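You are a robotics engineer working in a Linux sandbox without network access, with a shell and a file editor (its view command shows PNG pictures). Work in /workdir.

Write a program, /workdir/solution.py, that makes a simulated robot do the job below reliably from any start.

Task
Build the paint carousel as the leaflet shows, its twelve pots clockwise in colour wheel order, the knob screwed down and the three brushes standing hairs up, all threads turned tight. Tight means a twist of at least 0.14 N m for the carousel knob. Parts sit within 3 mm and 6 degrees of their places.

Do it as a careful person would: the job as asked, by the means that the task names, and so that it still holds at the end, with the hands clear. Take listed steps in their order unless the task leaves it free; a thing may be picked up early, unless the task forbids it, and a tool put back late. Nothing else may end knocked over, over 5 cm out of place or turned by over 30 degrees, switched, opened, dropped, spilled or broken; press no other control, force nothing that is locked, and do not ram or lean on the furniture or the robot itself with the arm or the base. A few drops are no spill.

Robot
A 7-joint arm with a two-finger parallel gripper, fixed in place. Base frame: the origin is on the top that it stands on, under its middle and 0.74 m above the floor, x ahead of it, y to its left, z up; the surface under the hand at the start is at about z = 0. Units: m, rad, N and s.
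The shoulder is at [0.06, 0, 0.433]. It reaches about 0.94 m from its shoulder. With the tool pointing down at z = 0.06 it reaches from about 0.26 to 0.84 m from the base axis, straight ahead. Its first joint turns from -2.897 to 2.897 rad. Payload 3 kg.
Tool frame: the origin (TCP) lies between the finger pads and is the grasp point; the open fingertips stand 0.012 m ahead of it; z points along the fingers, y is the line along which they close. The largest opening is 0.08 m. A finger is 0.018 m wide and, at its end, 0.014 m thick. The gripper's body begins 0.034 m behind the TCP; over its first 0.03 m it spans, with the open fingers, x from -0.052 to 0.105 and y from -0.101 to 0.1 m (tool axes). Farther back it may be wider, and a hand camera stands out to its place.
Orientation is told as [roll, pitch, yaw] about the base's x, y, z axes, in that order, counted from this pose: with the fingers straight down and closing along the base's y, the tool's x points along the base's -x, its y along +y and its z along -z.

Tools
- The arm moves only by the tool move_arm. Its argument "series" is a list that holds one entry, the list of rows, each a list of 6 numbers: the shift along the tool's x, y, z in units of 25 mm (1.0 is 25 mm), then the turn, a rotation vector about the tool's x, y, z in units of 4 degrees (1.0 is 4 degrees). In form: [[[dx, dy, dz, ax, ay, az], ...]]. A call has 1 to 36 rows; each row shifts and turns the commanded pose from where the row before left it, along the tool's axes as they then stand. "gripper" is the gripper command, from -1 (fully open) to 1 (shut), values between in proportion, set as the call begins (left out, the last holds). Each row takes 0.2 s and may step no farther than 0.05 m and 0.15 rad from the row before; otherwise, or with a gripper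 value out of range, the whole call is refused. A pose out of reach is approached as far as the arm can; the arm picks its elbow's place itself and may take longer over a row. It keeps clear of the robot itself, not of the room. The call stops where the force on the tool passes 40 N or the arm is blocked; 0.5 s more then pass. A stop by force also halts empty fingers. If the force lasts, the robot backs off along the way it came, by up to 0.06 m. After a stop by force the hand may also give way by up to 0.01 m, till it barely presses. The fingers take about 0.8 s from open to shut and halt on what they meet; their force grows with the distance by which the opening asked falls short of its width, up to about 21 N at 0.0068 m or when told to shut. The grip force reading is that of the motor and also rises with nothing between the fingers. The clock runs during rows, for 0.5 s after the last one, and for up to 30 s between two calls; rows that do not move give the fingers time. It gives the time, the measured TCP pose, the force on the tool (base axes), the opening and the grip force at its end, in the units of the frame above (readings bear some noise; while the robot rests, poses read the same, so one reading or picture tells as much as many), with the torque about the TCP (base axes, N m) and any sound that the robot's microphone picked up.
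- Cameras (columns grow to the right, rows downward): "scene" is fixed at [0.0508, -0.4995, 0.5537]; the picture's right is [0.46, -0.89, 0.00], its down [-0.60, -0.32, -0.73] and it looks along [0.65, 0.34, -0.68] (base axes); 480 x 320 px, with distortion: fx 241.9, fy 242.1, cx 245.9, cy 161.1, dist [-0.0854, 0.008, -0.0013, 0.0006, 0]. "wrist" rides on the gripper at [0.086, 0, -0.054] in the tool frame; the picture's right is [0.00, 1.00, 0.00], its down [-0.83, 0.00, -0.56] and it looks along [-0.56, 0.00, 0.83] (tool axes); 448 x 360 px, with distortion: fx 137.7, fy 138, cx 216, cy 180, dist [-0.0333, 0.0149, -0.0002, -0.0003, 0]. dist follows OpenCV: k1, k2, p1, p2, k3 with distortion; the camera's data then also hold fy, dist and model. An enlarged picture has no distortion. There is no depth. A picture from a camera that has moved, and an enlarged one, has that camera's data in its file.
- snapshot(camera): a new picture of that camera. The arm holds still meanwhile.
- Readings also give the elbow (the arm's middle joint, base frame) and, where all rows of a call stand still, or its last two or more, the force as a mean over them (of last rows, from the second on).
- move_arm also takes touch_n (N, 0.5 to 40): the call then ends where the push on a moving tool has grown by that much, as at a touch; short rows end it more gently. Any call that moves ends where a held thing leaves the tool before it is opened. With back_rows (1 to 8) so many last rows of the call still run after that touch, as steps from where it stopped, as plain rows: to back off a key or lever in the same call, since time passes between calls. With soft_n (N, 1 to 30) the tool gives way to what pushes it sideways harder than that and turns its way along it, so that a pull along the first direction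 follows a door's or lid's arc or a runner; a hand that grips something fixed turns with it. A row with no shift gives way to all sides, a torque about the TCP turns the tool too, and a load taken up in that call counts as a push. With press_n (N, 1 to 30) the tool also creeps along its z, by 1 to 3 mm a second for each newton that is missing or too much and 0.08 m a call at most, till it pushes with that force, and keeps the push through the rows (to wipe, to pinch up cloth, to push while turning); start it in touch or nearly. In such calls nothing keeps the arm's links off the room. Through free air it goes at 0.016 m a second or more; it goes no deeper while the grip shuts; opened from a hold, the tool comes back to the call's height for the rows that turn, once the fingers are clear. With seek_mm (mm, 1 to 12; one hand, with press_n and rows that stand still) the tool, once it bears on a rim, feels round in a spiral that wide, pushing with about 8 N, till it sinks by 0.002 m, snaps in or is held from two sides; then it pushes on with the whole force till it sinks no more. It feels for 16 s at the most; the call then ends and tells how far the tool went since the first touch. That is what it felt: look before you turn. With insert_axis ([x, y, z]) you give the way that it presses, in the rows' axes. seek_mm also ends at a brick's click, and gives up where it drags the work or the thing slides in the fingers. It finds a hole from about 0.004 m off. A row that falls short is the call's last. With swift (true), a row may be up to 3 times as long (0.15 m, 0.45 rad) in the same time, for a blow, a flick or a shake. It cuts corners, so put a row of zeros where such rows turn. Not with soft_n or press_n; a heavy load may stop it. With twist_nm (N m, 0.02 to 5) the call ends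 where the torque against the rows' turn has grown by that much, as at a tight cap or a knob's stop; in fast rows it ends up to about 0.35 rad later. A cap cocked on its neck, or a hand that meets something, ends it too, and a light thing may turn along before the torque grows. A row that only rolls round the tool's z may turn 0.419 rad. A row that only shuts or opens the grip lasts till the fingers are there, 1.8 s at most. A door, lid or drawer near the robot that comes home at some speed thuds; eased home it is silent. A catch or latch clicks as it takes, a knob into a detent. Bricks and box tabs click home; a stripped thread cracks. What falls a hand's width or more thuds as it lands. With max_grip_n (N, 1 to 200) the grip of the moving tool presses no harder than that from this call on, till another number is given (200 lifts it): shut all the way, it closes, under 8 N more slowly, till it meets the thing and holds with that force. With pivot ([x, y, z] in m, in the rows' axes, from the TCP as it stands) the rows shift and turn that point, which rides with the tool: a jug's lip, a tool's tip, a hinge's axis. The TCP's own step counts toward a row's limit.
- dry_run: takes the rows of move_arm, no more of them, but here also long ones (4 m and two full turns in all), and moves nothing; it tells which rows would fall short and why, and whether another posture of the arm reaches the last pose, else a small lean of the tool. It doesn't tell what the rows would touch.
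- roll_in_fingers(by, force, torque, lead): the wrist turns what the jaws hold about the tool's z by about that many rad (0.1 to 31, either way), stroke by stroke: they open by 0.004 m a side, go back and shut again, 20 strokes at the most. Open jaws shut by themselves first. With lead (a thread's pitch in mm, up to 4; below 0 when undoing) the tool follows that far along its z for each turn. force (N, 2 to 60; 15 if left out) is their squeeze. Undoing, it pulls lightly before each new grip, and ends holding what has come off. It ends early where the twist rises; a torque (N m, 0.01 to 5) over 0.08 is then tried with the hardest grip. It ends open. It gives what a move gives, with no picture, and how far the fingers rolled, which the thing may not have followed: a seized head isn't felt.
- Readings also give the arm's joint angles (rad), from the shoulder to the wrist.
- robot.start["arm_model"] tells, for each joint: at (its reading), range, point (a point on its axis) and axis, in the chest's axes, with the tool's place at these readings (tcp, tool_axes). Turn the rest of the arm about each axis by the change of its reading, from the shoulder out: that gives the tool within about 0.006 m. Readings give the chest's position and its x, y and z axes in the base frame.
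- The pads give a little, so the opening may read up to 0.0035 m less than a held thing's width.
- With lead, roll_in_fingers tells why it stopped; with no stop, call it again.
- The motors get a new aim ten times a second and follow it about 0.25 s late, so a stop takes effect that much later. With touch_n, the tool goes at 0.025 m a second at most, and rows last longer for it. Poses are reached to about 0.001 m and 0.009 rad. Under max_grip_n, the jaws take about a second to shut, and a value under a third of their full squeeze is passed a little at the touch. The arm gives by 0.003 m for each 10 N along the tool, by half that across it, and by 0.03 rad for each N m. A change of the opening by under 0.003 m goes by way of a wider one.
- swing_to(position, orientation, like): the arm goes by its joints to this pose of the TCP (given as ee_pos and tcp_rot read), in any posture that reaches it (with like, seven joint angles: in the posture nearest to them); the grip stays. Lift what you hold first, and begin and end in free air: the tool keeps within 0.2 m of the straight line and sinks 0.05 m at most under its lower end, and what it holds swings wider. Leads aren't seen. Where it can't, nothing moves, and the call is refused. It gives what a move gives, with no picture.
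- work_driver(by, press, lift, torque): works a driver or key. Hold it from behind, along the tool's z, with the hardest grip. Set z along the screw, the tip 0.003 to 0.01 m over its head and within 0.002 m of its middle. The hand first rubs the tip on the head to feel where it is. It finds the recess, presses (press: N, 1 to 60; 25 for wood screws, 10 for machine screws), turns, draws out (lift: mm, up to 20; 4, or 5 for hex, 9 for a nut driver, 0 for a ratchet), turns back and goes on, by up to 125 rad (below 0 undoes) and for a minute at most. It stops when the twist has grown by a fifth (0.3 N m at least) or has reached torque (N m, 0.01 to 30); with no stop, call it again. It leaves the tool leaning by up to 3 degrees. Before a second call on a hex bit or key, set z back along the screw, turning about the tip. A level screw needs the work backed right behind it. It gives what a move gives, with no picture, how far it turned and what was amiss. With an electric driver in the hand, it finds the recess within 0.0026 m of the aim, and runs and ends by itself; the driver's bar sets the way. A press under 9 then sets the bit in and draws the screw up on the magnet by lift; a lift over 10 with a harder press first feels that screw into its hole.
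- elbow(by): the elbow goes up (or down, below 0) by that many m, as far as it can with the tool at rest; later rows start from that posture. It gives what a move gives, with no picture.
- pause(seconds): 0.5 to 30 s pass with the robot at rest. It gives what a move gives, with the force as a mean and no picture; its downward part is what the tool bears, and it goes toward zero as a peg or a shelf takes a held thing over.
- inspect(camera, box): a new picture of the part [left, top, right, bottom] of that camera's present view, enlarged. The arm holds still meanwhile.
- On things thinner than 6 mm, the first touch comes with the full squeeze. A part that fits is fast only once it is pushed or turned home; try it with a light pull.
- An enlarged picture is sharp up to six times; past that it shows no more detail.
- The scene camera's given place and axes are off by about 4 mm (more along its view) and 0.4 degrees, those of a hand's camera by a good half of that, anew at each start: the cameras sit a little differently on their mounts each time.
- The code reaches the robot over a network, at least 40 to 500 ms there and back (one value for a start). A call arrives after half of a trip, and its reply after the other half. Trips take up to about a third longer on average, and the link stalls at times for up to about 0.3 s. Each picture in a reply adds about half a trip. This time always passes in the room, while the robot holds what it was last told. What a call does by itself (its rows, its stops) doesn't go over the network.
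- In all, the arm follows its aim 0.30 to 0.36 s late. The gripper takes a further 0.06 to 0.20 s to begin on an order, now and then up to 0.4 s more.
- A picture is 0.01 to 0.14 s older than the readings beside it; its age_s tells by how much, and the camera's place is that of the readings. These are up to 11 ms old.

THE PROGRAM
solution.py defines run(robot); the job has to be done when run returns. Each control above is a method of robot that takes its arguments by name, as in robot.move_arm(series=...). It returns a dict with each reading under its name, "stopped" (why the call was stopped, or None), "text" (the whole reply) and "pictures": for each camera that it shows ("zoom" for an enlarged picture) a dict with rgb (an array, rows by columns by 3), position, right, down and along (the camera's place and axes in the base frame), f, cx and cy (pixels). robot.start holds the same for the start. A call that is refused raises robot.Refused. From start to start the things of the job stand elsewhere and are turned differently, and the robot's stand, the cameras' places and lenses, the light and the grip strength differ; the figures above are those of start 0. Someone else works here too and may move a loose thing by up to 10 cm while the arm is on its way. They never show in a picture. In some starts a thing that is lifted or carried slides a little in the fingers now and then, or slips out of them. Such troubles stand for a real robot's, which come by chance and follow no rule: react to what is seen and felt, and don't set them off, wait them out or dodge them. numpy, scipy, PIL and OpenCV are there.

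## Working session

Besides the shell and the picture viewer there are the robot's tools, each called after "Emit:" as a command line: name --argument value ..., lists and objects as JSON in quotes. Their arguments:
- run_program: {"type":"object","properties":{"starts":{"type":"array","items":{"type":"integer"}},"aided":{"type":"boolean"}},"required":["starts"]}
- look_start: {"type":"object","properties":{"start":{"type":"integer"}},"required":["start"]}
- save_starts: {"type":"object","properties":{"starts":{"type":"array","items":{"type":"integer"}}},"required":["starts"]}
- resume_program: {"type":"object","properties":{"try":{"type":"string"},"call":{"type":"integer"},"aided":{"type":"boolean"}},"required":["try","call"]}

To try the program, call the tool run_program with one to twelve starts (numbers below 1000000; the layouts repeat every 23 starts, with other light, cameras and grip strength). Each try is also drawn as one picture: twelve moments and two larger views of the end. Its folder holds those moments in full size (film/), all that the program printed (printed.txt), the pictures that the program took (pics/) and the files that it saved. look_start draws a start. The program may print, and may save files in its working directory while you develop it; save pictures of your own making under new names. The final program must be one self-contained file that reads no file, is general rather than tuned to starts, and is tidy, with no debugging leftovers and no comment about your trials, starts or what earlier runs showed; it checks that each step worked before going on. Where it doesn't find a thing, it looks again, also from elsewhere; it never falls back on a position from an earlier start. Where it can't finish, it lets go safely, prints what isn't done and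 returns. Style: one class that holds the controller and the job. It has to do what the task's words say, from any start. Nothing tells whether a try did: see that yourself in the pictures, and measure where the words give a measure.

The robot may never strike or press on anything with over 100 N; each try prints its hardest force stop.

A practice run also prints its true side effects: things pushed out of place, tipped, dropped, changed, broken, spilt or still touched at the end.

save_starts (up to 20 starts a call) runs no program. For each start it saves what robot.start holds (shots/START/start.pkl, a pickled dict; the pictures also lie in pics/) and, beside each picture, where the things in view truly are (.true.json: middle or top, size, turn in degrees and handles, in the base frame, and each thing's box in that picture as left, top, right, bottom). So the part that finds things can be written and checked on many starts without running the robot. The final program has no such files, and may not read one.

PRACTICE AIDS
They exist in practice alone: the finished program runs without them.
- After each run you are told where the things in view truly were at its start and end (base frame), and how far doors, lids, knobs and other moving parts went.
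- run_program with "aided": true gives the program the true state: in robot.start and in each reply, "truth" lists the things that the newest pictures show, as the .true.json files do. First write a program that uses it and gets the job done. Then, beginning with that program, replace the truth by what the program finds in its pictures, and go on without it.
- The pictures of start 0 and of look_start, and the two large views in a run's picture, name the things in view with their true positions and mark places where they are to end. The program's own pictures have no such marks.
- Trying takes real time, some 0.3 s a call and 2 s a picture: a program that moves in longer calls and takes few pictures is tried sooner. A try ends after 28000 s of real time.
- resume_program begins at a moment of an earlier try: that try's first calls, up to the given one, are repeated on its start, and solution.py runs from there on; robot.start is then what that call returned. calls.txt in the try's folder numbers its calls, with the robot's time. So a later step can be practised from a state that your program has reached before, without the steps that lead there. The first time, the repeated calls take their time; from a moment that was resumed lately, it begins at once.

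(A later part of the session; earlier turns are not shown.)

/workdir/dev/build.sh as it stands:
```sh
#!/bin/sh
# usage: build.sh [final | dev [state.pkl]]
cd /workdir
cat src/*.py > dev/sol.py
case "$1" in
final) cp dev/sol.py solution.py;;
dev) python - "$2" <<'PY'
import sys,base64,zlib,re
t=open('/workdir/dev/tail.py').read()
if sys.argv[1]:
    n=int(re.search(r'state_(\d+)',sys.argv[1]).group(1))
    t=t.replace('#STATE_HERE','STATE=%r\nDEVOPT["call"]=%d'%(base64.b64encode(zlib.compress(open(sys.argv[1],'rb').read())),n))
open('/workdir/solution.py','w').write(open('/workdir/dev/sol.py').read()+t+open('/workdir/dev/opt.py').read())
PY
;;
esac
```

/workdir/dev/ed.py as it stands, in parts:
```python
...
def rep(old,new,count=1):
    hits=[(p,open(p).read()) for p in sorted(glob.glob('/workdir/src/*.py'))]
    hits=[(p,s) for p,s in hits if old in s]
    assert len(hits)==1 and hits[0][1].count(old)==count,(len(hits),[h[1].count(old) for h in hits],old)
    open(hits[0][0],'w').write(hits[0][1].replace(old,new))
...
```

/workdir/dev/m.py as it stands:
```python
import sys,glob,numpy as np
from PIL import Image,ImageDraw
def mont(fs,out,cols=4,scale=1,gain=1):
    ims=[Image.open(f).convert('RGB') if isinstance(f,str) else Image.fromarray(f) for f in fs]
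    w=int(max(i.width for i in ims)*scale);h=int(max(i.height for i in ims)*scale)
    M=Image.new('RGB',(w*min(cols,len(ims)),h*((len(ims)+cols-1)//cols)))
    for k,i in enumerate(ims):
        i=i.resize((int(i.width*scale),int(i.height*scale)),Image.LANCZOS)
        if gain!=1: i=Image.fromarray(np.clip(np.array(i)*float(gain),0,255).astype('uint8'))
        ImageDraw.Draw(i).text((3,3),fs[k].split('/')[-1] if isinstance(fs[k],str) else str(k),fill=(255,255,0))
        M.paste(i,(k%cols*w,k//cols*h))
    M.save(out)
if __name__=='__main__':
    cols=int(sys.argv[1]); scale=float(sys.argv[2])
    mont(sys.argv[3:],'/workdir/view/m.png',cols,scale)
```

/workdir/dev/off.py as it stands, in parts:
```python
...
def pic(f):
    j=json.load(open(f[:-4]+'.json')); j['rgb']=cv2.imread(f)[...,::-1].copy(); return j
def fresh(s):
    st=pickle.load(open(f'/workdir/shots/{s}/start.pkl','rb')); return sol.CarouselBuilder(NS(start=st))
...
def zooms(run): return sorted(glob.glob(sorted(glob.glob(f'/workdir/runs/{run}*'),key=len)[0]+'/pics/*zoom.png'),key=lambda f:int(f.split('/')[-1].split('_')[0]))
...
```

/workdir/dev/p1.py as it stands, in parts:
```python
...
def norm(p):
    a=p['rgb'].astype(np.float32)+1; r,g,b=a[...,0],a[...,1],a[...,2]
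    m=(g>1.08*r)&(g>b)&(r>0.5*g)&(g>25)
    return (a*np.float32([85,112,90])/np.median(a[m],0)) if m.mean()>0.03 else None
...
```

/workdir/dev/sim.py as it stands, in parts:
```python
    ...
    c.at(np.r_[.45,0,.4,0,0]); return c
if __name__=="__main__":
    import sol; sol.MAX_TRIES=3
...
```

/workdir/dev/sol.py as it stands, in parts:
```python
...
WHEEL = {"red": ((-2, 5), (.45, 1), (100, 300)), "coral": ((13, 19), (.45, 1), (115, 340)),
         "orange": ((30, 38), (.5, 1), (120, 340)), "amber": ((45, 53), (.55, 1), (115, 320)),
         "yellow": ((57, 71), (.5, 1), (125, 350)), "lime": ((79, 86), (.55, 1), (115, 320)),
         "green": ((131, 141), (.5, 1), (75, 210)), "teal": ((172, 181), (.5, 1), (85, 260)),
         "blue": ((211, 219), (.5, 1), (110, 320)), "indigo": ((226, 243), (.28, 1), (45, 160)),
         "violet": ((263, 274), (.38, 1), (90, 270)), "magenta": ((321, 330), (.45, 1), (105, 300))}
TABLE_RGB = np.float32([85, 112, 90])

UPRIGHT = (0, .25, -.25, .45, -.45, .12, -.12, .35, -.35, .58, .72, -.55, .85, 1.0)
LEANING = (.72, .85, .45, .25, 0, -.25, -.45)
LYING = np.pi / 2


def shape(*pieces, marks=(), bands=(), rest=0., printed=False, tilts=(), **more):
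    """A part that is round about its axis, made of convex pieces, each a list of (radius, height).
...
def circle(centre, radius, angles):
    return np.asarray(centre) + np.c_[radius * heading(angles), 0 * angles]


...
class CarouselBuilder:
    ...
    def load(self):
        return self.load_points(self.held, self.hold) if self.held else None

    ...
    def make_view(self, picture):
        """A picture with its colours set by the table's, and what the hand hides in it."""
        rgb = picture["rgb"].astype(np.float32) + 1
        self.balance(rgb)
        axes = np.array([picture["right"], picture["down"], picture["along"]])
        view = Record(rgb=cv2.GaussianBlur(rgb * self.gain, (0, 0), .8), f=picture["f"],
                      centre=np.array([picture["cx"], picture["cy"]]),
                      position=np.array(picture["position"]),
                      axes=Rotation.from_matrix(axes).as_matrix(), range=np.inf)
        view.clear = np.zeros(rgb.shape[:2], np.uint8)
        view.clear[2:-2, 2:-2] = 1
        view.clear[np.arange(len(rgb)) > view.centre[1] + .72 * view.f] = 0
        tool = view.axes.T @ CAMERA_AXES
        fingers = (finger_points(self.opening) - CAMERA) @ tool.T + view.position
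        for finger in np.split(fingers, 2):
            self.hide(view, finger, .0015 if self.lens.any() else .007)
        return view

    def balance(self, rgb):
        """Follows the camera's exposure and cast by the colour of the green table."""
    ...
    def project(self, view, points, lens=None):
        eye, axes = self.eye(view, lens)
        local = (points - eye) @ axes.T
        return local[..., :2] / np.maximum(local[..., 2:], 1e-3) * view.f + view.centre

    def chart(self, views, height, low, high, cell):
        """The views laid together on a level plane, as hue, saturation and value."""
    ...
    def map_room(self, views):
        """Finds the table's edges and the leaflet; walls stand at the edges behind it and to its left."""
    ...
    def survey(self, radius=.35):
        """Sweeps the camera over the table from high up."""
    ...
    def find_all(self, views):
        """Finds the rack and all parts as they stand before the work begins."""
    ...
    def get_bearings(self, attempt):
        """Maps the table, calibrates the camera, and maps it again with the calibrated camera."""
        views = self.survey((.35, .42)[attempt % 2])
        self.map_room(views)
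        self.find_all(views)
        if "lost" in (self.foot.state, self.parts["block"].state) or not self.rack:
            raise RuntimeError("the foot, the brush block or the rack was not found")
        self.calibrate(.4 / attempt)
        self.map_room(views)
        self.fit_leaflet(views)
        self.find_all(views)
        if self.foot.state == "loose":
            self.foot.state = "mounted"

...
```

View /workdir/view/m.png

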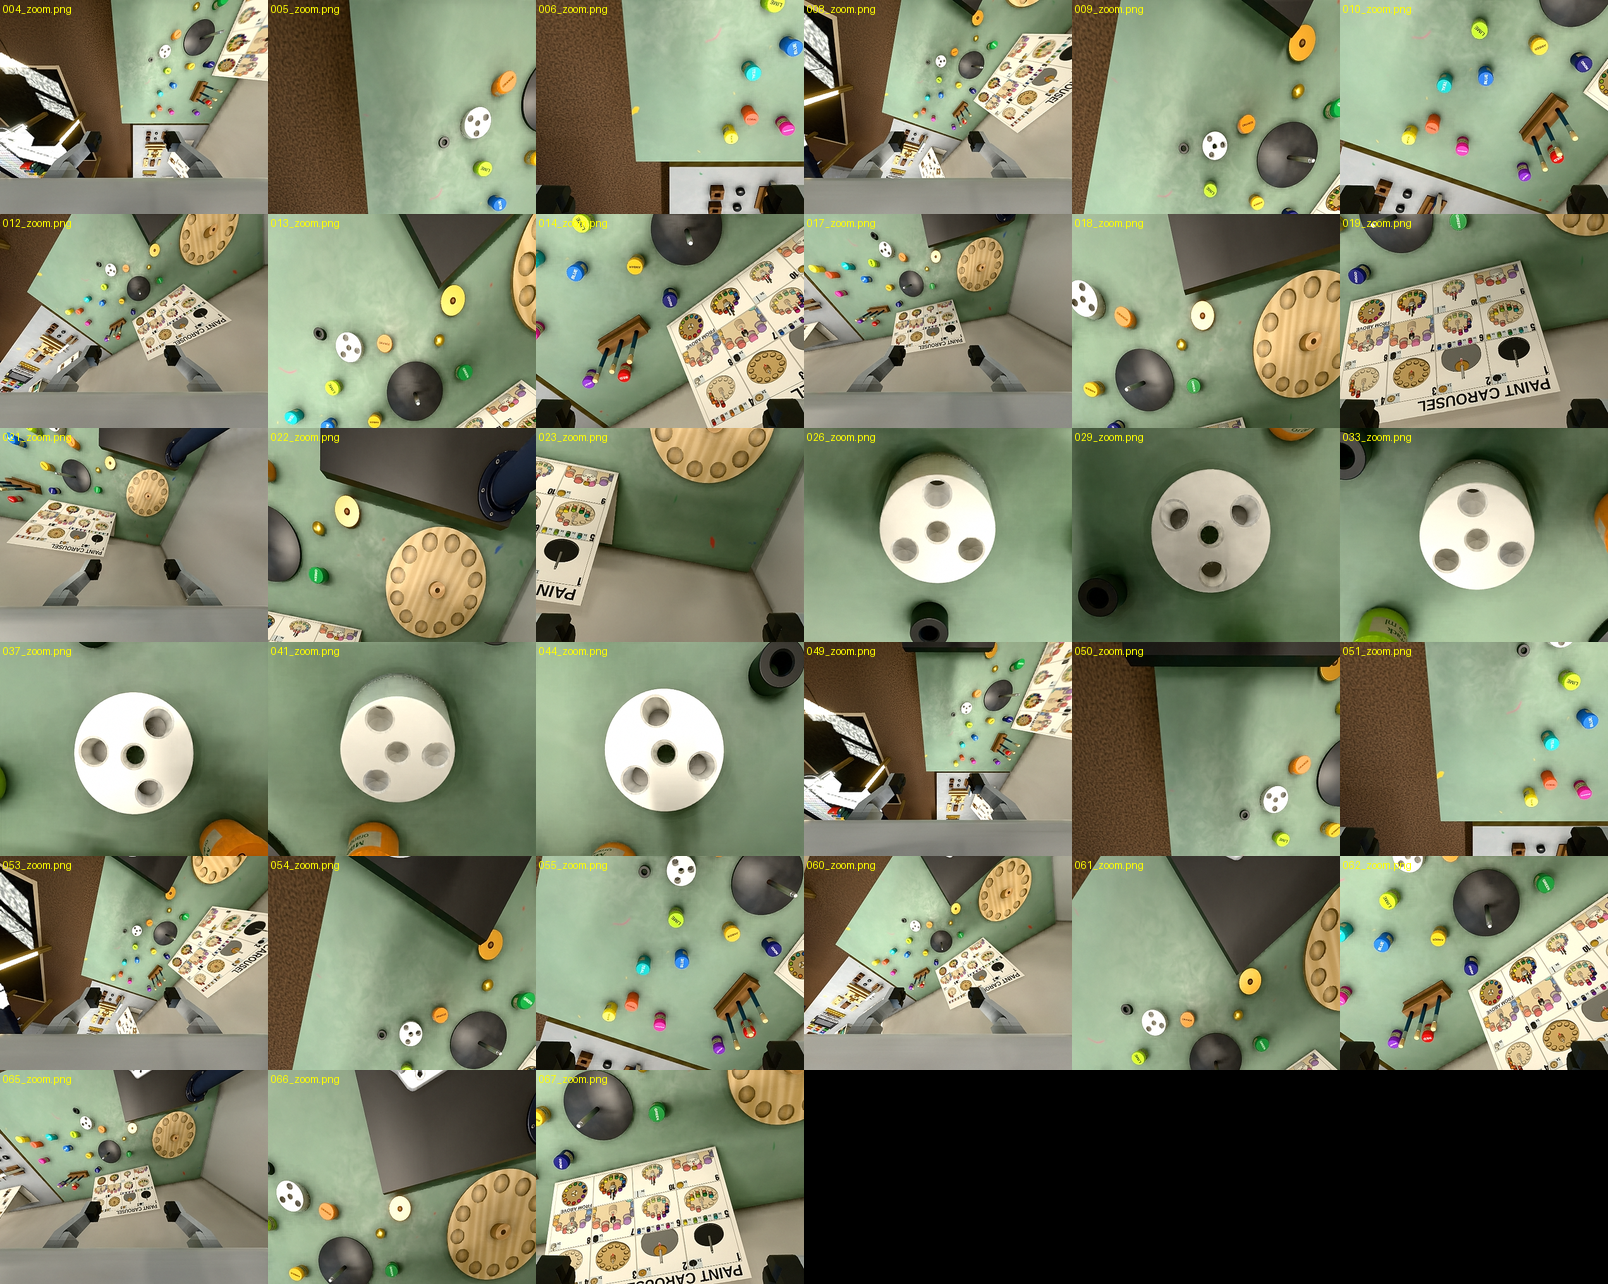

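```bash
cd /workdir/dev; cat > d249.py <<'E'
from off import *
c=fresh(249)
z=zooms('051_start249')
tr=json.load(open('/workdir/shots/249/pics/000_scene.true.json'))
print(str(tr)[:500])
c.opening=.08
V=[c.make_view(pic(f)) for f in z[:15]]
c.map_room(V); c.find_all(V)
for p in c.parts.values(): print(p.name,p.state,p.xy)
things=tr if isinstance(tr,list) else tr.get('things',tr)
for t in things: print({k:v for k,v in t.items() if k in('name','what','middle','top')})
print(c.tint,c.gain)
E
python d249.py
```

```text
{'time_s': 0.0, 'things': [{'name': 'carousel foot', 'centre': [0.299, 0.347, 0.074], 'size': [0.149, 0.149, 0.147], 'yaw': 96.0, 'tilt': 0, 'foot_top_z': [0.0, 0.147], 'box': [193, 102, 245, 162]}, {'name': 'bronze washer', 'centre': [0.12, 0.246, 0.014], 'size': [0.052, 0.052, 0.005], 'yaw': -9.0, 'tilt': 0, 'foot_top_z': [0.012, 0.017], 'box': [142, 130, 160, 142]}, {'name': 'pot turntable', 'centre': [-0.111, 0.349, 0.024], 'size': [0.252, 0.252, 0.048], 'yaw': -95.0, 'tilt': 0, 'foot_top_z'
foot loose [0.3   0.344]
washer lost None
turntable loose [-0.1094  0.3477]
red loose [0.6632 0.5406]
coral loose [0.7165 0.1989]
orange lost None
amber loose [0.288 0.212]
yellow loose [0.4289 0.3316]
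lime loose [0.4527 0.2014]
green loose [0.1765 0.3806]
teal loose [0.5972 0.1832]
blue loose [0.5407 0.2611]
indigo loose [0.42   0.4406]
violet loose [0.7571 0.4953]
magenta loose [0.7374 0.2912]
sleeve loose [0.3891 0.1012]
block loose [0.3576 0.1667]
knob loose [0.1838 0.2872]
brush 1 loose [0.5332 0.4522]
brush 2 loose [0.5803 0.4489]
brush 3 loose [0.6294 0.4424]
{'name': 'carousel foot'}
{'name': 'bronze washer'}
{'name': 'pot turntable'}
{'name': 'red paint pot'}
{'name': 'coral paint pot'}
{'name': 'orange paint pot'}
{'name': 'amber paint pot'}
{'name': 'yellow paint pot'}
{'name': 'lime paint pot'}
{'name': 'green paint pot'}
{'name': 'teal paint pot'}
{'name': 'blue paint pot'}
{'name': 'indigo paint pot'}
{'name': 'violet paint pot'}
{'name': 'magenta paint pot'}
{'name': 'spacer sleeve'}
[-0.1351 -0.1978] [0.7025 0.8    0.8257]
```

```bash
cd /workdir/dev; cat > d249.py <<'E'
from off import *
c=fresh(249)
z=zooms('051_start249')
tr={}
for cam in('scene','wrist'):
    for t in json.load(open(f'/workdir/shots/249/pics/000_{cam}.true.json'))['things']: tr[t['name']]=t
print({k:v['centre'] for k,v in tr.items()})
c.opening=.08
for f in z[:15]+z[21:33]:
    P=pic(f); v=c.make_view(P); row=[]
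    for n in ['red','coral','orange','amber','yellow','lime','washer']:
        t=tr[n+' paint pot'] if n!='washer' else tr['bronze washer']
        h,r=(.046,.012) if n!='washer' else (.017,.016)
        pts=circle(np.r_[t['centre'][:2],h],r,np.arange(24)*np.pi/12)
        px=c.project(v,pts)
        if (px<3).any() or (px>[444,356]).any(): row.append(' '*28); continue
        i=np.int32(px.round())
        raw=np.median(P['rgb'][i[:,1],i[:,0]],0); rgb=np.median(v.rgb[i[:,1],i[:,0]],0)
        hsv=cv2.cvtColor(np.float32(rgb)[None,None],cv2.COLOR_RGB2HSV)[0,0]
        row.append('%3d %3d %3d h%3d s%.2f v%3d|'%(*raw,*hsv))
    print(f.split('/')[-1][:3],np.round(c.gain,2),' '.join(row))
E
python d249.py
```

```text
{'carousel foot': [0.299, 0.347, 0.074], 'bronze washer': [0.12, 0.246, 0.014], 'pot turntable': [-0.111, 0.349, 0.024], 'red paint pot': [0.661, 0.541, 0.023], 'coral paint pot': [0.714, 0.201, 0.023], 'orange paint pot': [0.287, 0.215, 0.023], 'amber paint pot': [0.427, 0.333, 0.023], 'yellow paint pot': [0.772, 0.158, 0.023], 'lime paint pot': [0.451, 0.204, 0.023], 'green paint pot': [0.174, 0.381, 0.023], 'teal paint pot': [0.595, 0.185, 0.023], 'blue paint pot': [0.539, 0.263, 0.023], 'indigo paint pot': [0.418, 0.442, 0.023], 'violet paint pot': [0.755, 0.496, 0.023], 'magenta paint pot': [0.746, 0.298, 0.023], 'spacer sleeve': [0.394, 0.103, 0.01]}
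004 [0.52 0.6  0.58] 207  88  66 h 15 s0.55 v101| 238 173 141 h 32 s0.35 v120| 255 200 117 h 51 s0.46 v126| 252 242 104 h 70 s0.56 v138| 255 255 152 h 81 s0.40 v148| 243 255 107 h 80 s0.55 v148|                             
005 [0.53 0.62 0.6 ]                                                           255 190 107 h 44 s0.52 v135|                                                           243 255  87 h 76 s0.66 v157|                             
006 [0.49 0.56 0.54]                              254 161 126 h 23 s0.45 v123|                                                           255 255 138 h 76 s0.47 v142|                                                          
008 [0.55 0.63 0.63] 196  90  76 h 13 s0.47 v111| 234 168 127 h 28 s0.42 v127| 249 172  48 h 45 s0.77 v131| 255 251 103 h 72 s0.55 v151| 254 255 136 h 79 s0.46 v158| 220 253  87 h 82 s0.64 v149| 252 177  47 h 45 s0.77 v138|
009 [0.54 0.63 0.62]                                                           254 169  29 h 43 s0.85 v138| 255 252  83 h 70 s0.66 v157|                              218 255  64 h 79 s0.75 v157| 252 175  45 h 44 s0.79 v138|
010 [0.52 0.6  0.58] 245  27  18 h  3 s0.85 v121| 255 149 106 h 24 s0.55 v130|                              255 242  79 h 68 s0.68 v145| 255 255 121 h 74 s0.55 v152| 210 254  62 h 82 s0.76 v150|                             
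012 [0.53 0.61 0.59] 187  67  52 h 11 s0.55 v105| 240 154 116 h 25 s0.51 v126| 253 193 115 h 47 s0.46 v130| 250 214  68 h 59 s0.68 v124| 255 255 120 h 75 s0.54 v151| 236 255  90 h 79 s0.66 v144| 254 221  97 h 61 s0.55 v136|
013 [0.49 0.57 0.55]                                                           255 212 126 h 57 s0.43 v124| 255 232  47 h 63 s0.79 v130|                              251 255  79 h 73 s0.70 v144| 255 244 107 h 70 s0.57 v139|
014 [0.59 0.67 0.66] 248  28  24 h  1 s0.88 v140|                                                           255 215  42 h 57 s0.80 v149|                              249 255  73 h 72 s0.72 v170|                             
017 [0.53 0.62 0.6 ] 199  50  41 h  7 s0.70 v107| 255 143 101 h 22 s0.55 v128| 255 186 102 h 44 s0.55 v132| 255 227  77 h 63 s0.69 v133| 255 254 103 h 73 s0.63 v155| 229 255  57 h 78 s0.77 v143| 255 255 206 h 98 s0.21 v156|
018 [0.52 0.62 0.6 ]                                                           255 196 109 h 48 s0.51 v134| 255 239  69 h 67 s0.71 v147|                                                           255 255 217 h112 s0.17 v157|
019 [0.7  0.8  0.82]                                                                                                                                                                                                           
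021 [0.57 0.65 0.65] 219  38  37 h  2 s0.77 v121|                              255 191  96 h 44 s0.59 v142| 255 234  70 h 64 s0.72 v145|                                                           255 252 173 h 83 s0.32 v165|
022 [0.6  0.7  0.69]                                                                                                                                                                               255 250 170 h 82 s0.32 v174|
023 [0.7  0.8  0.83]                                                                                                                                                                                                           
049 [0.54 0.62 0.61] 206  69  57 h 11 s0.60 v111| 234 176 138 h 35 s0.33 v123| 254 209 125 h 54 s0.43 v132| 255 249  98 h 72 s0.60 v147| 253 255 143 h 80 s0.41 v153| 243 255  94 h 78 s0.58 v153| 207 144  33 h 45 s0.81 v112|
050 [0.58 0.67 0.66]                                                           255 191 112 h 43 s0.50 v148|                                                           237 255  68 h 76 s0.72 v171|                             
051 [0.5  0.57 0.55]                              255 158 122 h 23 s0.47 v127|                                                           255 255 135 h 74 s0.50 v146| 247 255  72 h 72 s0.72 v146|                             
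053 [0.56 0.64 0.64] 202 129  82 h 36 s0.40 v106| 236 169 126 h 27 s0.43 v131| 248 180  70 h 46 s0.65 v133| 255 248 100 h 70 s0.58 v151| 255 255 133 h 77 s0.46 v160| 225 255  96 h 82 s0.61 v151| 237 164  42 h 45 s0.78 v132|
054 [0.59 0.68 0.67]                                                           254 168  45 h 42 s0.78 v148|                                                                                        227 157  38 h 45 s0.80 v132|
055 [0.54 0.62 0.6 ] 219  99  52 h 25 s0.71 v119| 255 147 110 h 21 s0.53 v136|                              255 230  70 h 62 s0.69 v142| 255 255 126 h 74 s0.53 v157| 210 255  53 h 81 s0.77 v155|                             
060 [0.48 0.55 0.54] 197  71  56 h 15 s0.50 v 93| 245 169 129 h 30 s0.46 v114| 253 205 111 h 54 s0.51 v115| 253 242  77 h 70 s0.68 v125| 252 255 124 h 76 s0.51 v138| 241 255  77 h 77 s0.68 v131| 255 232  88 h 66 s0.62 v129|
061 [0.55 0.64 0.62]                                                           255 178  87 h 41 s0.60 v140|                                                           225 255  48 h 78 s0.79 v160| 255 206  75 h 55 s0.66 v141|
062 [0.54 0.62 0.61] 249  30  26 h  1 s0.87 v127|                                                           255 239  42 h 65 s0.80 v147|                              248 255  57 h 73 s0.76 v155|                             
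065 [0.52 0.59 0.57] 209  47  37 h  7 s0.68 v104| 251 139  95 h 22 s0.54 v124| 255 193 111 h 44 s0.54 v126| 251 230  80 h 65 s0.66 v126| 255 254 106 h 72 s0.59 v148| 226 255  65 h 78 s0.75 v140| 255 255 223 h108 s0.15 v149|
066 [0.54 0.62 0.61]                                                           255 184 102 h 42 s0.54 v137| 255 225  66 h 62 s0.71 v140|                                                           255 255 218 h110 s0.16 v159|
067 [0.67 0.77 0.79]                                                                                                                                                                                                           
```

```bash
cd /workdir/dev; nproc; cat > d_gl.py <<'E'
from off import *
from multiprocessing import Pool
import os,copy
cv2.setNumThreads(1)
GL={"coral": ((13, 28), (.4, 1), (105, 340)), "orange": ((30, 50), (.45, 1), (110, 340)),
    "amber": ((45, 68), (.55, 1), (110, 320)), "yellow": ((57, 74), (.45, 1), (125, 350)), "washer": ((37, 75), (.3, 1), (90, 400))}
def go(d):
  try:
    run=os.path.basename(d); s=int(run.split('start')[1])
    c=fresh(249); c.opening=.08
    z=zooms(run); n=0
    L=[l.split()[-1] for l in open(d+'/calls.txt')]
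    k=0
    while k<len(L):
        if L[k:k+3]==['inspect']*3: n+=3;k+=3
        elif L[k]=='inspect': break
        else: k+=1
    V=[];ce=[]
    for f in z[:n]: V.append(c.make_view(pic(f))); ce.append(256*c.gain[0])
    c.map_room(V); c.find_all(V)
    a={p.name:(p.xy if p.state!='lost' else None) for p in c.parts.values()}
    hs=[]
    for nme in('coral','orange','amber','yellow','lime'):
        if a[nme] is None: hs.append(-1); continue
        ch=c.chart(V,.046,a[nme]-.01,a[nme]+.01,.002); hs.append(int(np.median(ch.hsv[...,0])))
    for nme,col in GL.items(): c.parts[nme].colour=col
    c.find_all(V)
    b={p.name:(p.xy if p.state!='lost' else None) for p in c.parts.values()}
    diff=[(k,None if a[k] is None else a[k].round(2).tolist(),None if b[k] is None else b[k].round(2).tolist()) for k in a if (a[k] is None)!=(b[k] is None) or a[k] is not None and np.linalg.norm(a[k]-b[k])>.015]
    return (np.median(ce),run,hs,[k for k in a if a[k] is None],diff)
  except Exception as e: return (999,d,repr(e))
if __name__=='__main__':
    ds=sorted(glob.glob('/workdir/runs/05[01]_start*')+glob.glob('/workdir/runs/04[6-9]_start*'))
    with Pool(os.cpu_count()) as P:
        for r in sorted(P.map(go,ds,1),key=lambda r:r[0]): print(round(r[0]),*r[1:])
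E
time OMP_NUM_THREADS=1 timeout 240 python d_gl.py
```

```text
2
136 051_start249 [23, -1, 46, 64, 77] ['washer', 'orange'] [('washer', None, [0.12, 0.24]), ('orange', None, [0.29, 0.21]), ('amber', [0.29, 0.21], [0.43, 0.33]), ('yellow', [0.43, 0.33], [0.78, 0.16])]
180 049_start227 [18, 36, 50, 69, 82] [] []
180 051_start248 [16, 35, 49, 69, 80] [] []
183 046_start203 [-1, 29, 48, -1, 86] ['coral', 'yellow', 'teal', 'violet', 'magenta', 'brush 1', 'brush 2', 'brush 3'] []
184 047_start212 [15, 32, 49, 63, 82] [] []
184 049_start243 [15, 32, 48, 65, 82] [] []
189 047_start216 [19, 34, 50, 64, 82] [] []
193 047_start232 [16, 34, 48, 64, 83] [] []
196 050_start240 [15, 31, 48, 62, 85] [] []
198 051_start247 [15, 32, 49, 63, 84] [] []
201 050_start239 [19, 34, 49, 62, 81] [] []
201 050_start255 [15, 32, 49, 63, 83] [] []
204 047_start222 [18, 32, 49, 62, 84] [] []
205 047_start221 [15, 33, 50, 66, 83] [] []
209 047_start220 [15, 31, 48, 62, 80] [] []
209 050_start235 [16, 32, 47, 60, 82] ['blue'] []
209 051_start257 [14, 31, 48, 59, 83] [] []
212 049_start233 [15, 33, 48, 62, 80] [] []
213 047_start213 [15, 33, 47, 62, 81] [] []
214 050_start238 [15, 30, 48, 62, 83] [] []
217 050_start244 [14, 33, 48, 63, 82] [] []
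218 049_start231 [15, 31, 48, 62, 83] [] []
220 050_start250 [15, 32, 48, 62, 83] [] []
220 051_start246 [16, 33, 49, 61, 80] [] []
220 048_start222 [-1, -1, -1, -1, -1] ['foot', 'red', 'coral', 'orange', 'amber', 'yellow', 'lime', 'green', 'teal', 'indigo', 'violet', 'magenta', 'brush 1', 'brush 2', 'brush 3'] []
221 051_start252 [15, 32, 49, 60, 81] [] []
222 049_start230 [14, 31, 47, 62, 83] [] []
224 049_start228 [16, 33, 48, 62, 83] [] []
226 049_start229 [14, 31, 47, 59, 83] [] []
227 047_start218 [16, 31, 48, 61, 82] [] []
228 050_start236 [14, 32, 47, 62, 83] [] []
229 049_start226 [15, 32, 47, 61, 82] [] []
233 047_start214 [16, 32, 48, 60, 81] [] []
233 051_start256 [15, 33, 48, 61, 80] [] []
237 047_start219 [15, 31, 48, 62, 81] [] []
237 049_start224 [14, 33, 47, 60, 83] [] []
237 049_start234 [14, 31, 47, 59, 82] [] []
239 050_start237 [14, 32, 46, 59, 82] [] []
239 051_start254 [17, 33, 48, 61, 82] [] []
242 047_start215 [13, 31, 47, 60, 82] [] []
242 049_start223 [15, 32, 48, 60, 80] [] []
244 047_start217 [14, 32, 46, 59, 83] [] []
244 050_start241 [15, 31, 46, 60, 82] [] []
245 050_start242 [15, 33, 48, 61, 80] [] []
253 051_start253 [14, 31, 45, 61, 83] [] []
256 051_start266 [15, 32, 47, 60, 80] [] []
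272 051_start251 [14, 32, 46, 60, 83] [] []
274 050_start245 [15, 31, 46, 57, 82] [] []
279 049_start225 [14, 31, 47, 61, 79] [] []
real	2m50.921s
user	5m4.860s
sys	0m6.648s
```

```bash
cd /workdir/dev; cat opt.py; cat ed.py; cat > d249b.py <<'E'
from off import *
c=fresh(249)
z=zooms('051_start249')
c.opening=.08
V=[c.make_view(pic(f)) for f in z[:15]]
tr={}
for cam in('scene','wrist'):
    for t in json.load(open(f'/workdir/shots/249/pics/000_{cam}.true.json'))['things']: tr[t['name']]=t
for n,t in tr.items():
    h=.046 if 'paint' in n else {'bronze washer':.017,'pot turntable':.013}.get(n)
    if h is None: continue
    xy=np.array(t['centre'][:2]); r=.01 if h==.046 else .018 if h==.017 else .07
    ch=c.chart(V,h,xy-r,xy+r,.002); print(n,np.percentile(ch.hsv.reshape(-1,3),[20,50,80],0).T.round(2).tolist(), WHEEL.get(n.split()[0]))
for s in [249,248,227,212,243,216,245,251,266,225]:
    f=glob.glob(f'/workdir/runs/*_start{s}/pics/000_wrist.png')[0]
    c=fresh(249); c.balance(pic(f)['rgb'].astype(np.float32)+1); print(s,256*c.gain[0])
E
python d249b.py
```

```text
import glob
def rep(old,new,count=1):
    hits=[(p,open(p).read()) for p in sorted(glob.glob('/workdir/src/*.py'))]
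    hits=[(p,s) for p,s in hits if old in s]
    assert len(hits)==1 and hits[0][1].count(old)==count,(len(hits),[h[1].count(old) for h in hits],old)
    open(hits[0][0],'w').write(hits[0][1].replace(old,new))
def setdef(name,text):
    """replace a method (4-space indent) or function by name"""
    import re
    for p in sorted(glob.glob('/workdir/src/*.py')):
        s=open(p).read()
        m=re.search(r'^( *)(@staticmethod\n *)?def %s\(.*\n((\1 +.*)?\n)*'%name,s,re.M)
        if m:
            body=m.group(0); tail=body[len(body.rstrip('\n')):]
            open(p,'w').write(s[:m.start()]+(text.strip('\n')+tail if text else '')+s[m.end():]); return
    raise KeyError(name)
def after(name,text):
    import re
    for p in sorted(glob.glob('/workdir/src/*.py')):
        s=open(p).read()
        m=re.search(r'^( *)(@staticmethod\n *)?def %s\(.*\n((\1 +.*)?\n)*'%name,s,re.M)
        if m:
            e=m.start()+len(m.group(0).rstrip('\n'))
            open(p,'w').write(s[:e]+('\n\n' if m.group(1) else '\n\n\n')+text.strip('\n')+s[e:]); return
    raise KeyError(name)
bronze washer [[68.66, 70.06, 70.97], [0.38, 0.4, 0.42], [143.08, 147.24, 147.76]] None
pot turntable [[50.68, 52.92, 54.86], [0.33, 0.36, 0.41], [116.49, 126.2, 134.06]] None
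red paint pot [[2.9, 6.08, 12.83], [0.39, 0.61, 0.8], [127.42, 129.83, 132.02]] ((-2, 5), (0.45, 1), (100, 300))
coral paint pot [[21.69, 23.44, 24.01], [0.49, 0.5, 0.57], [121.21, 126.75, 128.53]] ((13, 19), (0.45, 1), (115, 340))
orange paint pot [[44.01, 46.95, 47.26], [0.59, 0.6, 0.64], [124.83, 131.86, 133.58]] ((30, 38), (0.5, 1), (120, 340))
amber paint pot [[60.75, 64.42, 64.83], [0.71, 0.73, 0.74], [121.17, 142.05, 145.02]] ((45, 53), (0.55, 1), (115, 320))
yellow paint pot [[72.76, 75.29, 76.59], [0.48, 0.51, 0.59], [144.06, 148.07, 148.75]] ((57, 71), (0.5, 1), (125, 350))
lime paint pot [[76.75, 77.28, 79.12], [0.66, 0.7, 0.73], [127.44, 151.0, 156.58]] ((79, 86), (0.55, 1), (115, 320))
green paint pot [[133.96, 134.34, 136.01], [0.46, 0.7, 0.74], [113.9, 117.17, 136.78]] ((131, 141), (0.5, 1), (75, 210))
teal paint pot [[175.67, 176.43, 176.77], [0.53, 0.75, 0.81], [139.27, 140.97, 142.24]] ((172, 181), (0.5, 1), (85, 260))
blue paint pot [[200.21, 207.83, 209.23], [0.45, 0.7, 0.77], [141.6, 143.74, 149.07]] ((211, 219), (0.5, 1), (110, 320))
indigo paint pot [[225.42, 235.79, 237.1], [0.34, 0.6, 0.65], [86.21, 88.66, 115.91]] ((226, 243), (0.28, 1), (45, 160))
violet paint pot [[267.38, 269.6, 270.25], [0.44, 0.63, 0.68], [126.16, 132.1, 135.69]] ((263, 274), (0.38, 1), (90, 270))
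magenta paint pot [[300.89, 308.58, 310.28], [0.38, 0.55, 0.6], [123.18, 125.4, 128.17]] ((321, 330), (0.45, 1), (105, 300))
249 155.42857
248 189.21739
227 215.44554
212 213.33333
243 160.0
216 209.23077
245 310.85715
251 329.69696
266 247.27272
225 315.3623
```

```bash
cd /workdir/dev; python - <<'E'
from ed import *
rep('''TABLE_RGB = np.float32([85, 112, 90])
''','''TABLE_RGB = np.float32([85, 112, 90])
# In pictures that are full at a red under GLARE_LEVEL, bright colours look paler and shift in hue.
GLARE_LEVEL = 170
GLARED = {"coral": ((13, 28), (.4, 1), (105, 340)), "orange": ((30, 50), (.45, 1), (110, 340)),
          "amber": ((45, 68), (.55, 1), (110, 320)), "yellow": ((57, 74), (.45, 1), (125, 350)),
          "lime": ((77, 86), (.58, 1), (115, 320)), "blue": ((205, 219), (.5, 1), (110, 320)),
          "magenta": ((305, 330), (.42, 1), (105, 300)), "washer": ((37, 75), (.3, 1), (90, 400))}
''')
rep('''axes=Rotation.from_matrix(axes).as_matrix(), range=np.inf)''','''axes=Rotation.from_matrix(axes).as_matrix(), range=np.inf, full=256 * self.gain[0])''')
rep('''        views = self.survey((.35, .42)[attempt % 2])
''','''        views = self.survey((.35, .42)[attempt % 2])
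        if np.median([view.full for view in views]) < GLARE_LEVEL:
            for name, colour in GLARED.items():
                self.parts[name].colour = colour
''')
E
cd ..; grep -n "shape.colour\|form.colour\|WHEEL.get\|WHEEL\[" src/*.py; sh dev/build.sh dev; cat dev/tail.py | head -70
```

```text
src/25_class.py:20:            self.parts[name] = Record(name=name, kind=kind, shape=form, colour=WHEEL.get(name, form.colour),


# ================================================================ DEV ONLY
import pickle, time, traceback, base64, sys, os, zlib
STATE = None
DEVOPT = {}
#STATE_HERE
np.set_printoptions(precision=4, suppress=True, linewidth=220)
LOG = open("log.txt", "w")
DEPTH = [0]


def log(*a):
    LOG.write("  " * DEPTH[0] + " ".join(str(x) for x in a) + "\n"); LOG.flush()


def short(x):
    if isinstance(x, Record):
        if hasattr(x, "name"): return x.name + ("" if not hasattr(x, "score") else "@%s z%.4f t%.2f f%.2f s%.2f" % (x.xy, x.z, x.tilt, x.facing, x.score))
        if hasattr(x, "rgb"): return "view"
        if hasattr(x, "pose"): return "plan(%s cost %.2f z %.3f tilt %.2f n%d/%d)" % (x.pose, x.cost, getattr(x, "z", -1), x.hold.tilt, len(x.full), len(x.empty))
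        if hasattr(x, "offset"): return "hold(%s %.3f)" % (x.offset, x.lean)
        return "rec"
    if callable(x): return "fn"
    if isinstance(x, (list, tuple)) and len(x) > 4: return "[%d]" % len(x)
    if isinstance(x, (list, tuple)): return "[" + ",".join(short(y) for y in x[:8]) + "]"
    if isinstance(x, dict): return "{" + ",".join(k + ":" + short(v) for k, v in x.items()) + "}"
    if isinstance(x, np.ndarray): return str(x) if x.size < 14 and x.dtype != object else "arr%s" % (x.shape,)
    if isinstance(x, (float, np.floating)): return "%.4f" % x
    return str(x)


class Spy:
    def __init__(self, robot):
        self._r, self.n, self.start, self.Refused, self.truth = robot, DEVOPT.get("call", 0), robot.start, robot.Refused, {}
        self.keep(robot.start)

    def keep(self, r):
        t = r.get("truth")
        if t:
            for th in (t["things"] if isinstance(t, dict) else t):
                self.truth[th["name"]] = (self.n, th)

    def __getattr__(self, name):
        f = getattr(self._r, name)

        def call(**k):
            self.n += 1
            r = f(**k)
            self.keep(r)
            a = {q: v for q, v in k.items() if q != "series"}
            if name == "inspect": log("#%d inspect" % self.n, a["box"])
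            else:
                log("#%d %s t=%.0f rows=%s" % (self.n, name, r["t"], len(k["series"][0]) if "series" in k else ""), short(a) if name != "swing_to" else "", r["ee_pos"], "F", r.get("mean force", r["ft_force"]), "T", r["ft_torque"], "w", r["gripper_width"], r["finger_force"],
                    "STOP " + r["stopped"][:60] if r["stopped"] else "", {q: v for q, v in r.items() if q not in ("t", "ee_pos", "tcp_rot", "ft_force", "mean force", "ft_torque", "gripper_width", "finger_force", "joint angles", "elbow", "chest position", "chest axes", "stopped", "text", "pictures", "truth") and "joints allow" not in q} or "",
                    *[l for l in r["text"].split("\n") if "sound" in l or "heard" in l])
            return r
        return call


NAMES = {"foot": "carousel foot", "washer": "bronze washer", "turntable": "pot turntable", "sleeve": "spacer sleeve", "block": "brush block", "knob": "carousel knob"}
QUIET = set("grips go_in hide_fixtures hide_brushes measure_brush sight_post holds leads_up standing undone outline_in slide_onto fit_part hide_others floors berths plan_rest free_spots back_out grip fit_turned search_hold within_reach plan_travel colour_share edge_score plan_drop sharpen set_post view_held forward inverse obstacles gaps hand_gaps pose_gaps arm_gaps load_points load make_view balance hide eye project chart on_table open_ground edges read follow line arc go feel settle set_jaws way_out plan_reach jaw_opening usual_hold pose_for underside loose hide_tall hide_part snap fit".split())


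def wrapm(name, f):
    def g(self, *a, **k):
        if name in ("step",):
            d = {q: v for q, v in self.__dict__.items() if q not in ("robot", "reading", "views")}
            pickle.dump(d, open("state_%04d.pkl" % self.robot.n, "wb"))
        log(">", name, *[short(x) + (" " + x.state if name == "step" else "") for x in a], *["%s=%s" % (q, short(v)) for q, v in k.items()])
```

Emit:
run_program --starts '[249]'

```text
start 249: the program ran to its end; ended at 1602 s after 899 calls; force stops 0; side effects: none; picture: runs/053_start249/film.png
truly, at the start (base frame, m): carousel foot middle [0.299, 0.347, 0.074], turned 96.0 degrees; bronze washer middle [0.12, 0.246, 0.014], turned -9.0 degrees; pot turntable middle [-0.111, 0.349, 0.024], turned -95.0 degrees; red paint pot middle [0.661, 0.541, 0.023], turned -24.0 degrees; coral paint pot middle [0.714, 0.201, 0.023], turned 89.0 degrees; orange paint pot middle [0.287, 0.215, 0.023], turned 133.0 degrees; amber paint pot middle [0.427, 0.333, 0.023], turned -41.0 degrees; yellow paint pot middle [0.772, 0.158, 0.023], turned 9.0 degrees; lime paint pot middle [0.451, 0.204, 0.023], turned -106.0 degrees; green paint pot middle [0.174, 0.381, 0.023], turned 87.0 degrees; teal paint pot middle [0.595, 0.185, 0.023], turned 10.0 degrees; blue paint pot middle [0.539, 0.263, 0.023], turned -158.0 degrees; indigo paint pot middle [0.418, 0.442, 0.023], turned -111.0 degrees; violet paint pot middle [0.755, 0.496, 0.023], turned -9.0 degrees; magenta paint pot middle [0.746, 0.298, 0.023], turned -75.0 degrees; spacer sleeve middle [0.394, 0.103, 0.01], turned -79.0 degrees
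truly, at the end (base frame, m): pot turntable middle [0.298, 0.347, 0.051], turned -143.0 degrees; red paint pot middle [0.337, 0.438, 0.054], turned -6.0 degrees; coral paint pot middle [0.377, 0.407, 0.054], turned 106.0 degrees; orange paint pot middle [0.398, 0.36, 0.054], turned 123.0 degrees; amber paint pot middle [0.39, 0.308, 0.054], turned -37.0 degrees; yellow paint pot middle [0.359, 0.267, 0.054], turned 32.0 degrees; lime paint pot middle [0.312, 0.248, 0.054], turned -145.0 degrees; green paint pot middle [0.261, 0.254, 0.054], turned 28.0 degrees; teal paint pot middle [0.22, 0.286, 0.054], turned 13.0 degrees; blue paint pot middle [0.2, 0.334, 0.054], turned 7.0 degrees; indigo paint pot middle [0.207, 0.384, 0.054], turned -96.0 degrees; violet paint pot middle [0.238, 0.425, 0.054], turned 158.0 degrees; magenta paint pot middle [0.286, 0.445, 0.054], turned -21.0 degrees; brush block middle [0.298, 0.347, 0.115], turned 83.0 degrees; stencil brush middle [0.28, 0.338, 0.176], turned 171.0 degrees; stencil brush middle [0.301, 0.365, 0.176], turned -171.0 degrees
Setback: the hand touched something on its way in
Setback: the jaws missed the brush 3
The carousel is built; the knob took 0.24 N m.
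```

```bash
cd /workdir; ls -ld --time-style=full-iso runs/05[2-9]*; ls -l --time-style=full-iso runs/053_start249/solution.py runs/053_start249/film.png runs/053_start249/pics/000_scene.png; grep -n -B30 -A6 "touched something" runs/053_start249/log.txt | cut -c1-220 | head -90
```

```text
drwxr-xr-x 4 agent agent 12288 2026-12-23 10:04:18.390076343 +0000 runs/053_start249
-rw-r--r-- 1 agent agent 1475150 1970-01-01 00:00:00.000000000 +0000 runs/053_start249/film.png
-rw-r--r-- 1 agent agent  213503 1970-01-01 00:00:00.000000000 +0000 runs/053_start249/pics/000_scene.png
-rw-r--r-- 1 agent agent  127086 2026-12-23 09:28:55.789986815 +0000 runs/053_start249/solution.py
2300-        < hardest_hole [0.3151 0.335 ]  
2301-      < place_for [[0.3151 0.335 ],0.1000,0.1350]  
2302-      > take brush 3 fn
2303-        > plan_move brush 3 [10] fn
2304-        < plan_move plan([ 0.6287  0.4433  0.126   2.6402 -0.72  ] cost 0.08 z 0.005 tilt 0.00 n1/1)  
2305-        #776 move_arm t=1401 rows=3 {gripper:0.3400} [0.24, 0.3271, 0.221] F [-0.07, -0.04, 0.06] T [-0.01, 0.01, 0.04] w 0.0264 0.0  
2306-        > travel [ 0.6287  0.4433  0.202   2.6402 -0.72  ]
2307-          #777 move_arm t=1403 rows=5 {} [0.2396, 0.3274, 0.3055] F [0.1, 0.7, -0.3] T [0.01, 0.01, 0.02] w 0.0264 0.1  
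2308-          #778 move_arm t=1408 rows=20 {} [0.6296, 0.4449, 0.303] F [-0.4, 0.5, -0.5] T [0.01, 0.01, 0.03] w 0.0264 0.1  
2309-          > swing [ 0.6287  0.4433  0.3058  2.6402 -0.72  ] [ 0.4895  1.023   0.0091  0.8401  0.5845  1.6968 -2.1953]
2310-            #779 swing_to t=1410 rows=  [0.6287, 0.4435, 0.3058] F [-0.9, -0.5, 0.1] T [0.05, 0.0, -0.02] w 0.0264 0.0  
2311-            #780 pause t=1411 rows= {seconds:0.5000} [0.6288, 0.4433, 0.3057] F [0.14, -0.25, 0.06] T [0.0, -0.03, -0.03] w 0.0264 0.0  
2312-          < swing True  
2313-          #781 move_arm t=1413 rows=6 {} [0.6291, 0.4426, 0.202] F [-0.9, 0.2, 0.3] T [-0.01, 0.01, 0.0] w 0.0264 0.1  
2314-        > follow_moves
2315-          #782 inspect [0, 0, 448, 360]
2316-          > find_parts [view] [] [[0.4171 0.0937],[1.0171 0.6937]] 0.6000
2317-          < find_parts {}  
2318-        < follow_moves False  
2319-        > measure_part brush 3
2320-          #783 inspect [144, 81, 287, 196]
2321-          > locate [view] [brush 3]
2322-            fit fit_part [-0.0017  0.0009  0.      0.     -0.      0.    ] support 0.78
2323-          < locate brush 3@[0.6353 0.4503] z0.0050 t0.00 f-1.89 s0.78  TRUE [] 
2324-          > locate [view] [brush 3@[0.6353 0.4503] z0.0050 t0.00 f-1.89 s0.78]
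2325-            fit fit_part [-0.0012  0.0012  0.      0.     -0.     -0.    ] support 0.75
2326-          < locate brush 3@[0.6354 0.4503] z0.0050 t0.00 f-1.73 s0.75  TRUE [] 
2327-        #784 move_arm t=1415 rows=2 {} [0.6342, 0.4503, 0.202] F [0.9, 0.9, 0.0] T [-0.01, 0.02, 0.03] w 0.0264 0.0  
2328-        #785 move_arm t=1416 rows=2 {} [0.6358, 0.4501, 0.2021] F [0.3, -0.1, -0.1] T [-0.01, 0.0, 0.02] w 0.0264 0.1  
2329-        #786 move_arm t=1419 rows=9 {touch_n:4.0000} [0.6356, 0.4488, 0.1456] F [0.9, -0.2, 0.0] T [0.0, 0.01, 0.02] w 0.0264 0.1  {'out of reach, approached as far as the arm can': 'row 7 (row 7: the arm is stretch
2330:      ! take RuntimeError('the hand touched something on its way in')
2331:    ! mount RuntimeError('the hand touched something on its way in')
2332:  ! step RuntimeError('the hand touched something on its way in')
2333-  > recover
2334-    #787 move_arm t=1420 rows=2 {} [0.6354, 0.4484, 0.1475] F [0.4, 0.1, 0.1] T [0.04, 0.0, -0.01] w 0.0264 0.1  
2335-    #788 move_arm t=1422 rows=4 {} [0.637, 0.4516, 0.2003] F [0.6, 0.2, -0.8] T [-0.02, 0.01, -0.03] w 0.0264 0.0  
2336-    > measure_post
2337-      > look_down [0.2988 0.3462] 0.3000
2338-        > travel [0.2374 0.357  0.2198 2.967  0.35  ] [[arr(5, 5),arr(19, 5),arr(4, 5)],[ 1.1864 -0.2497  0.0041  2.7274 -0.5685  0.671  -1.3255]]
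```

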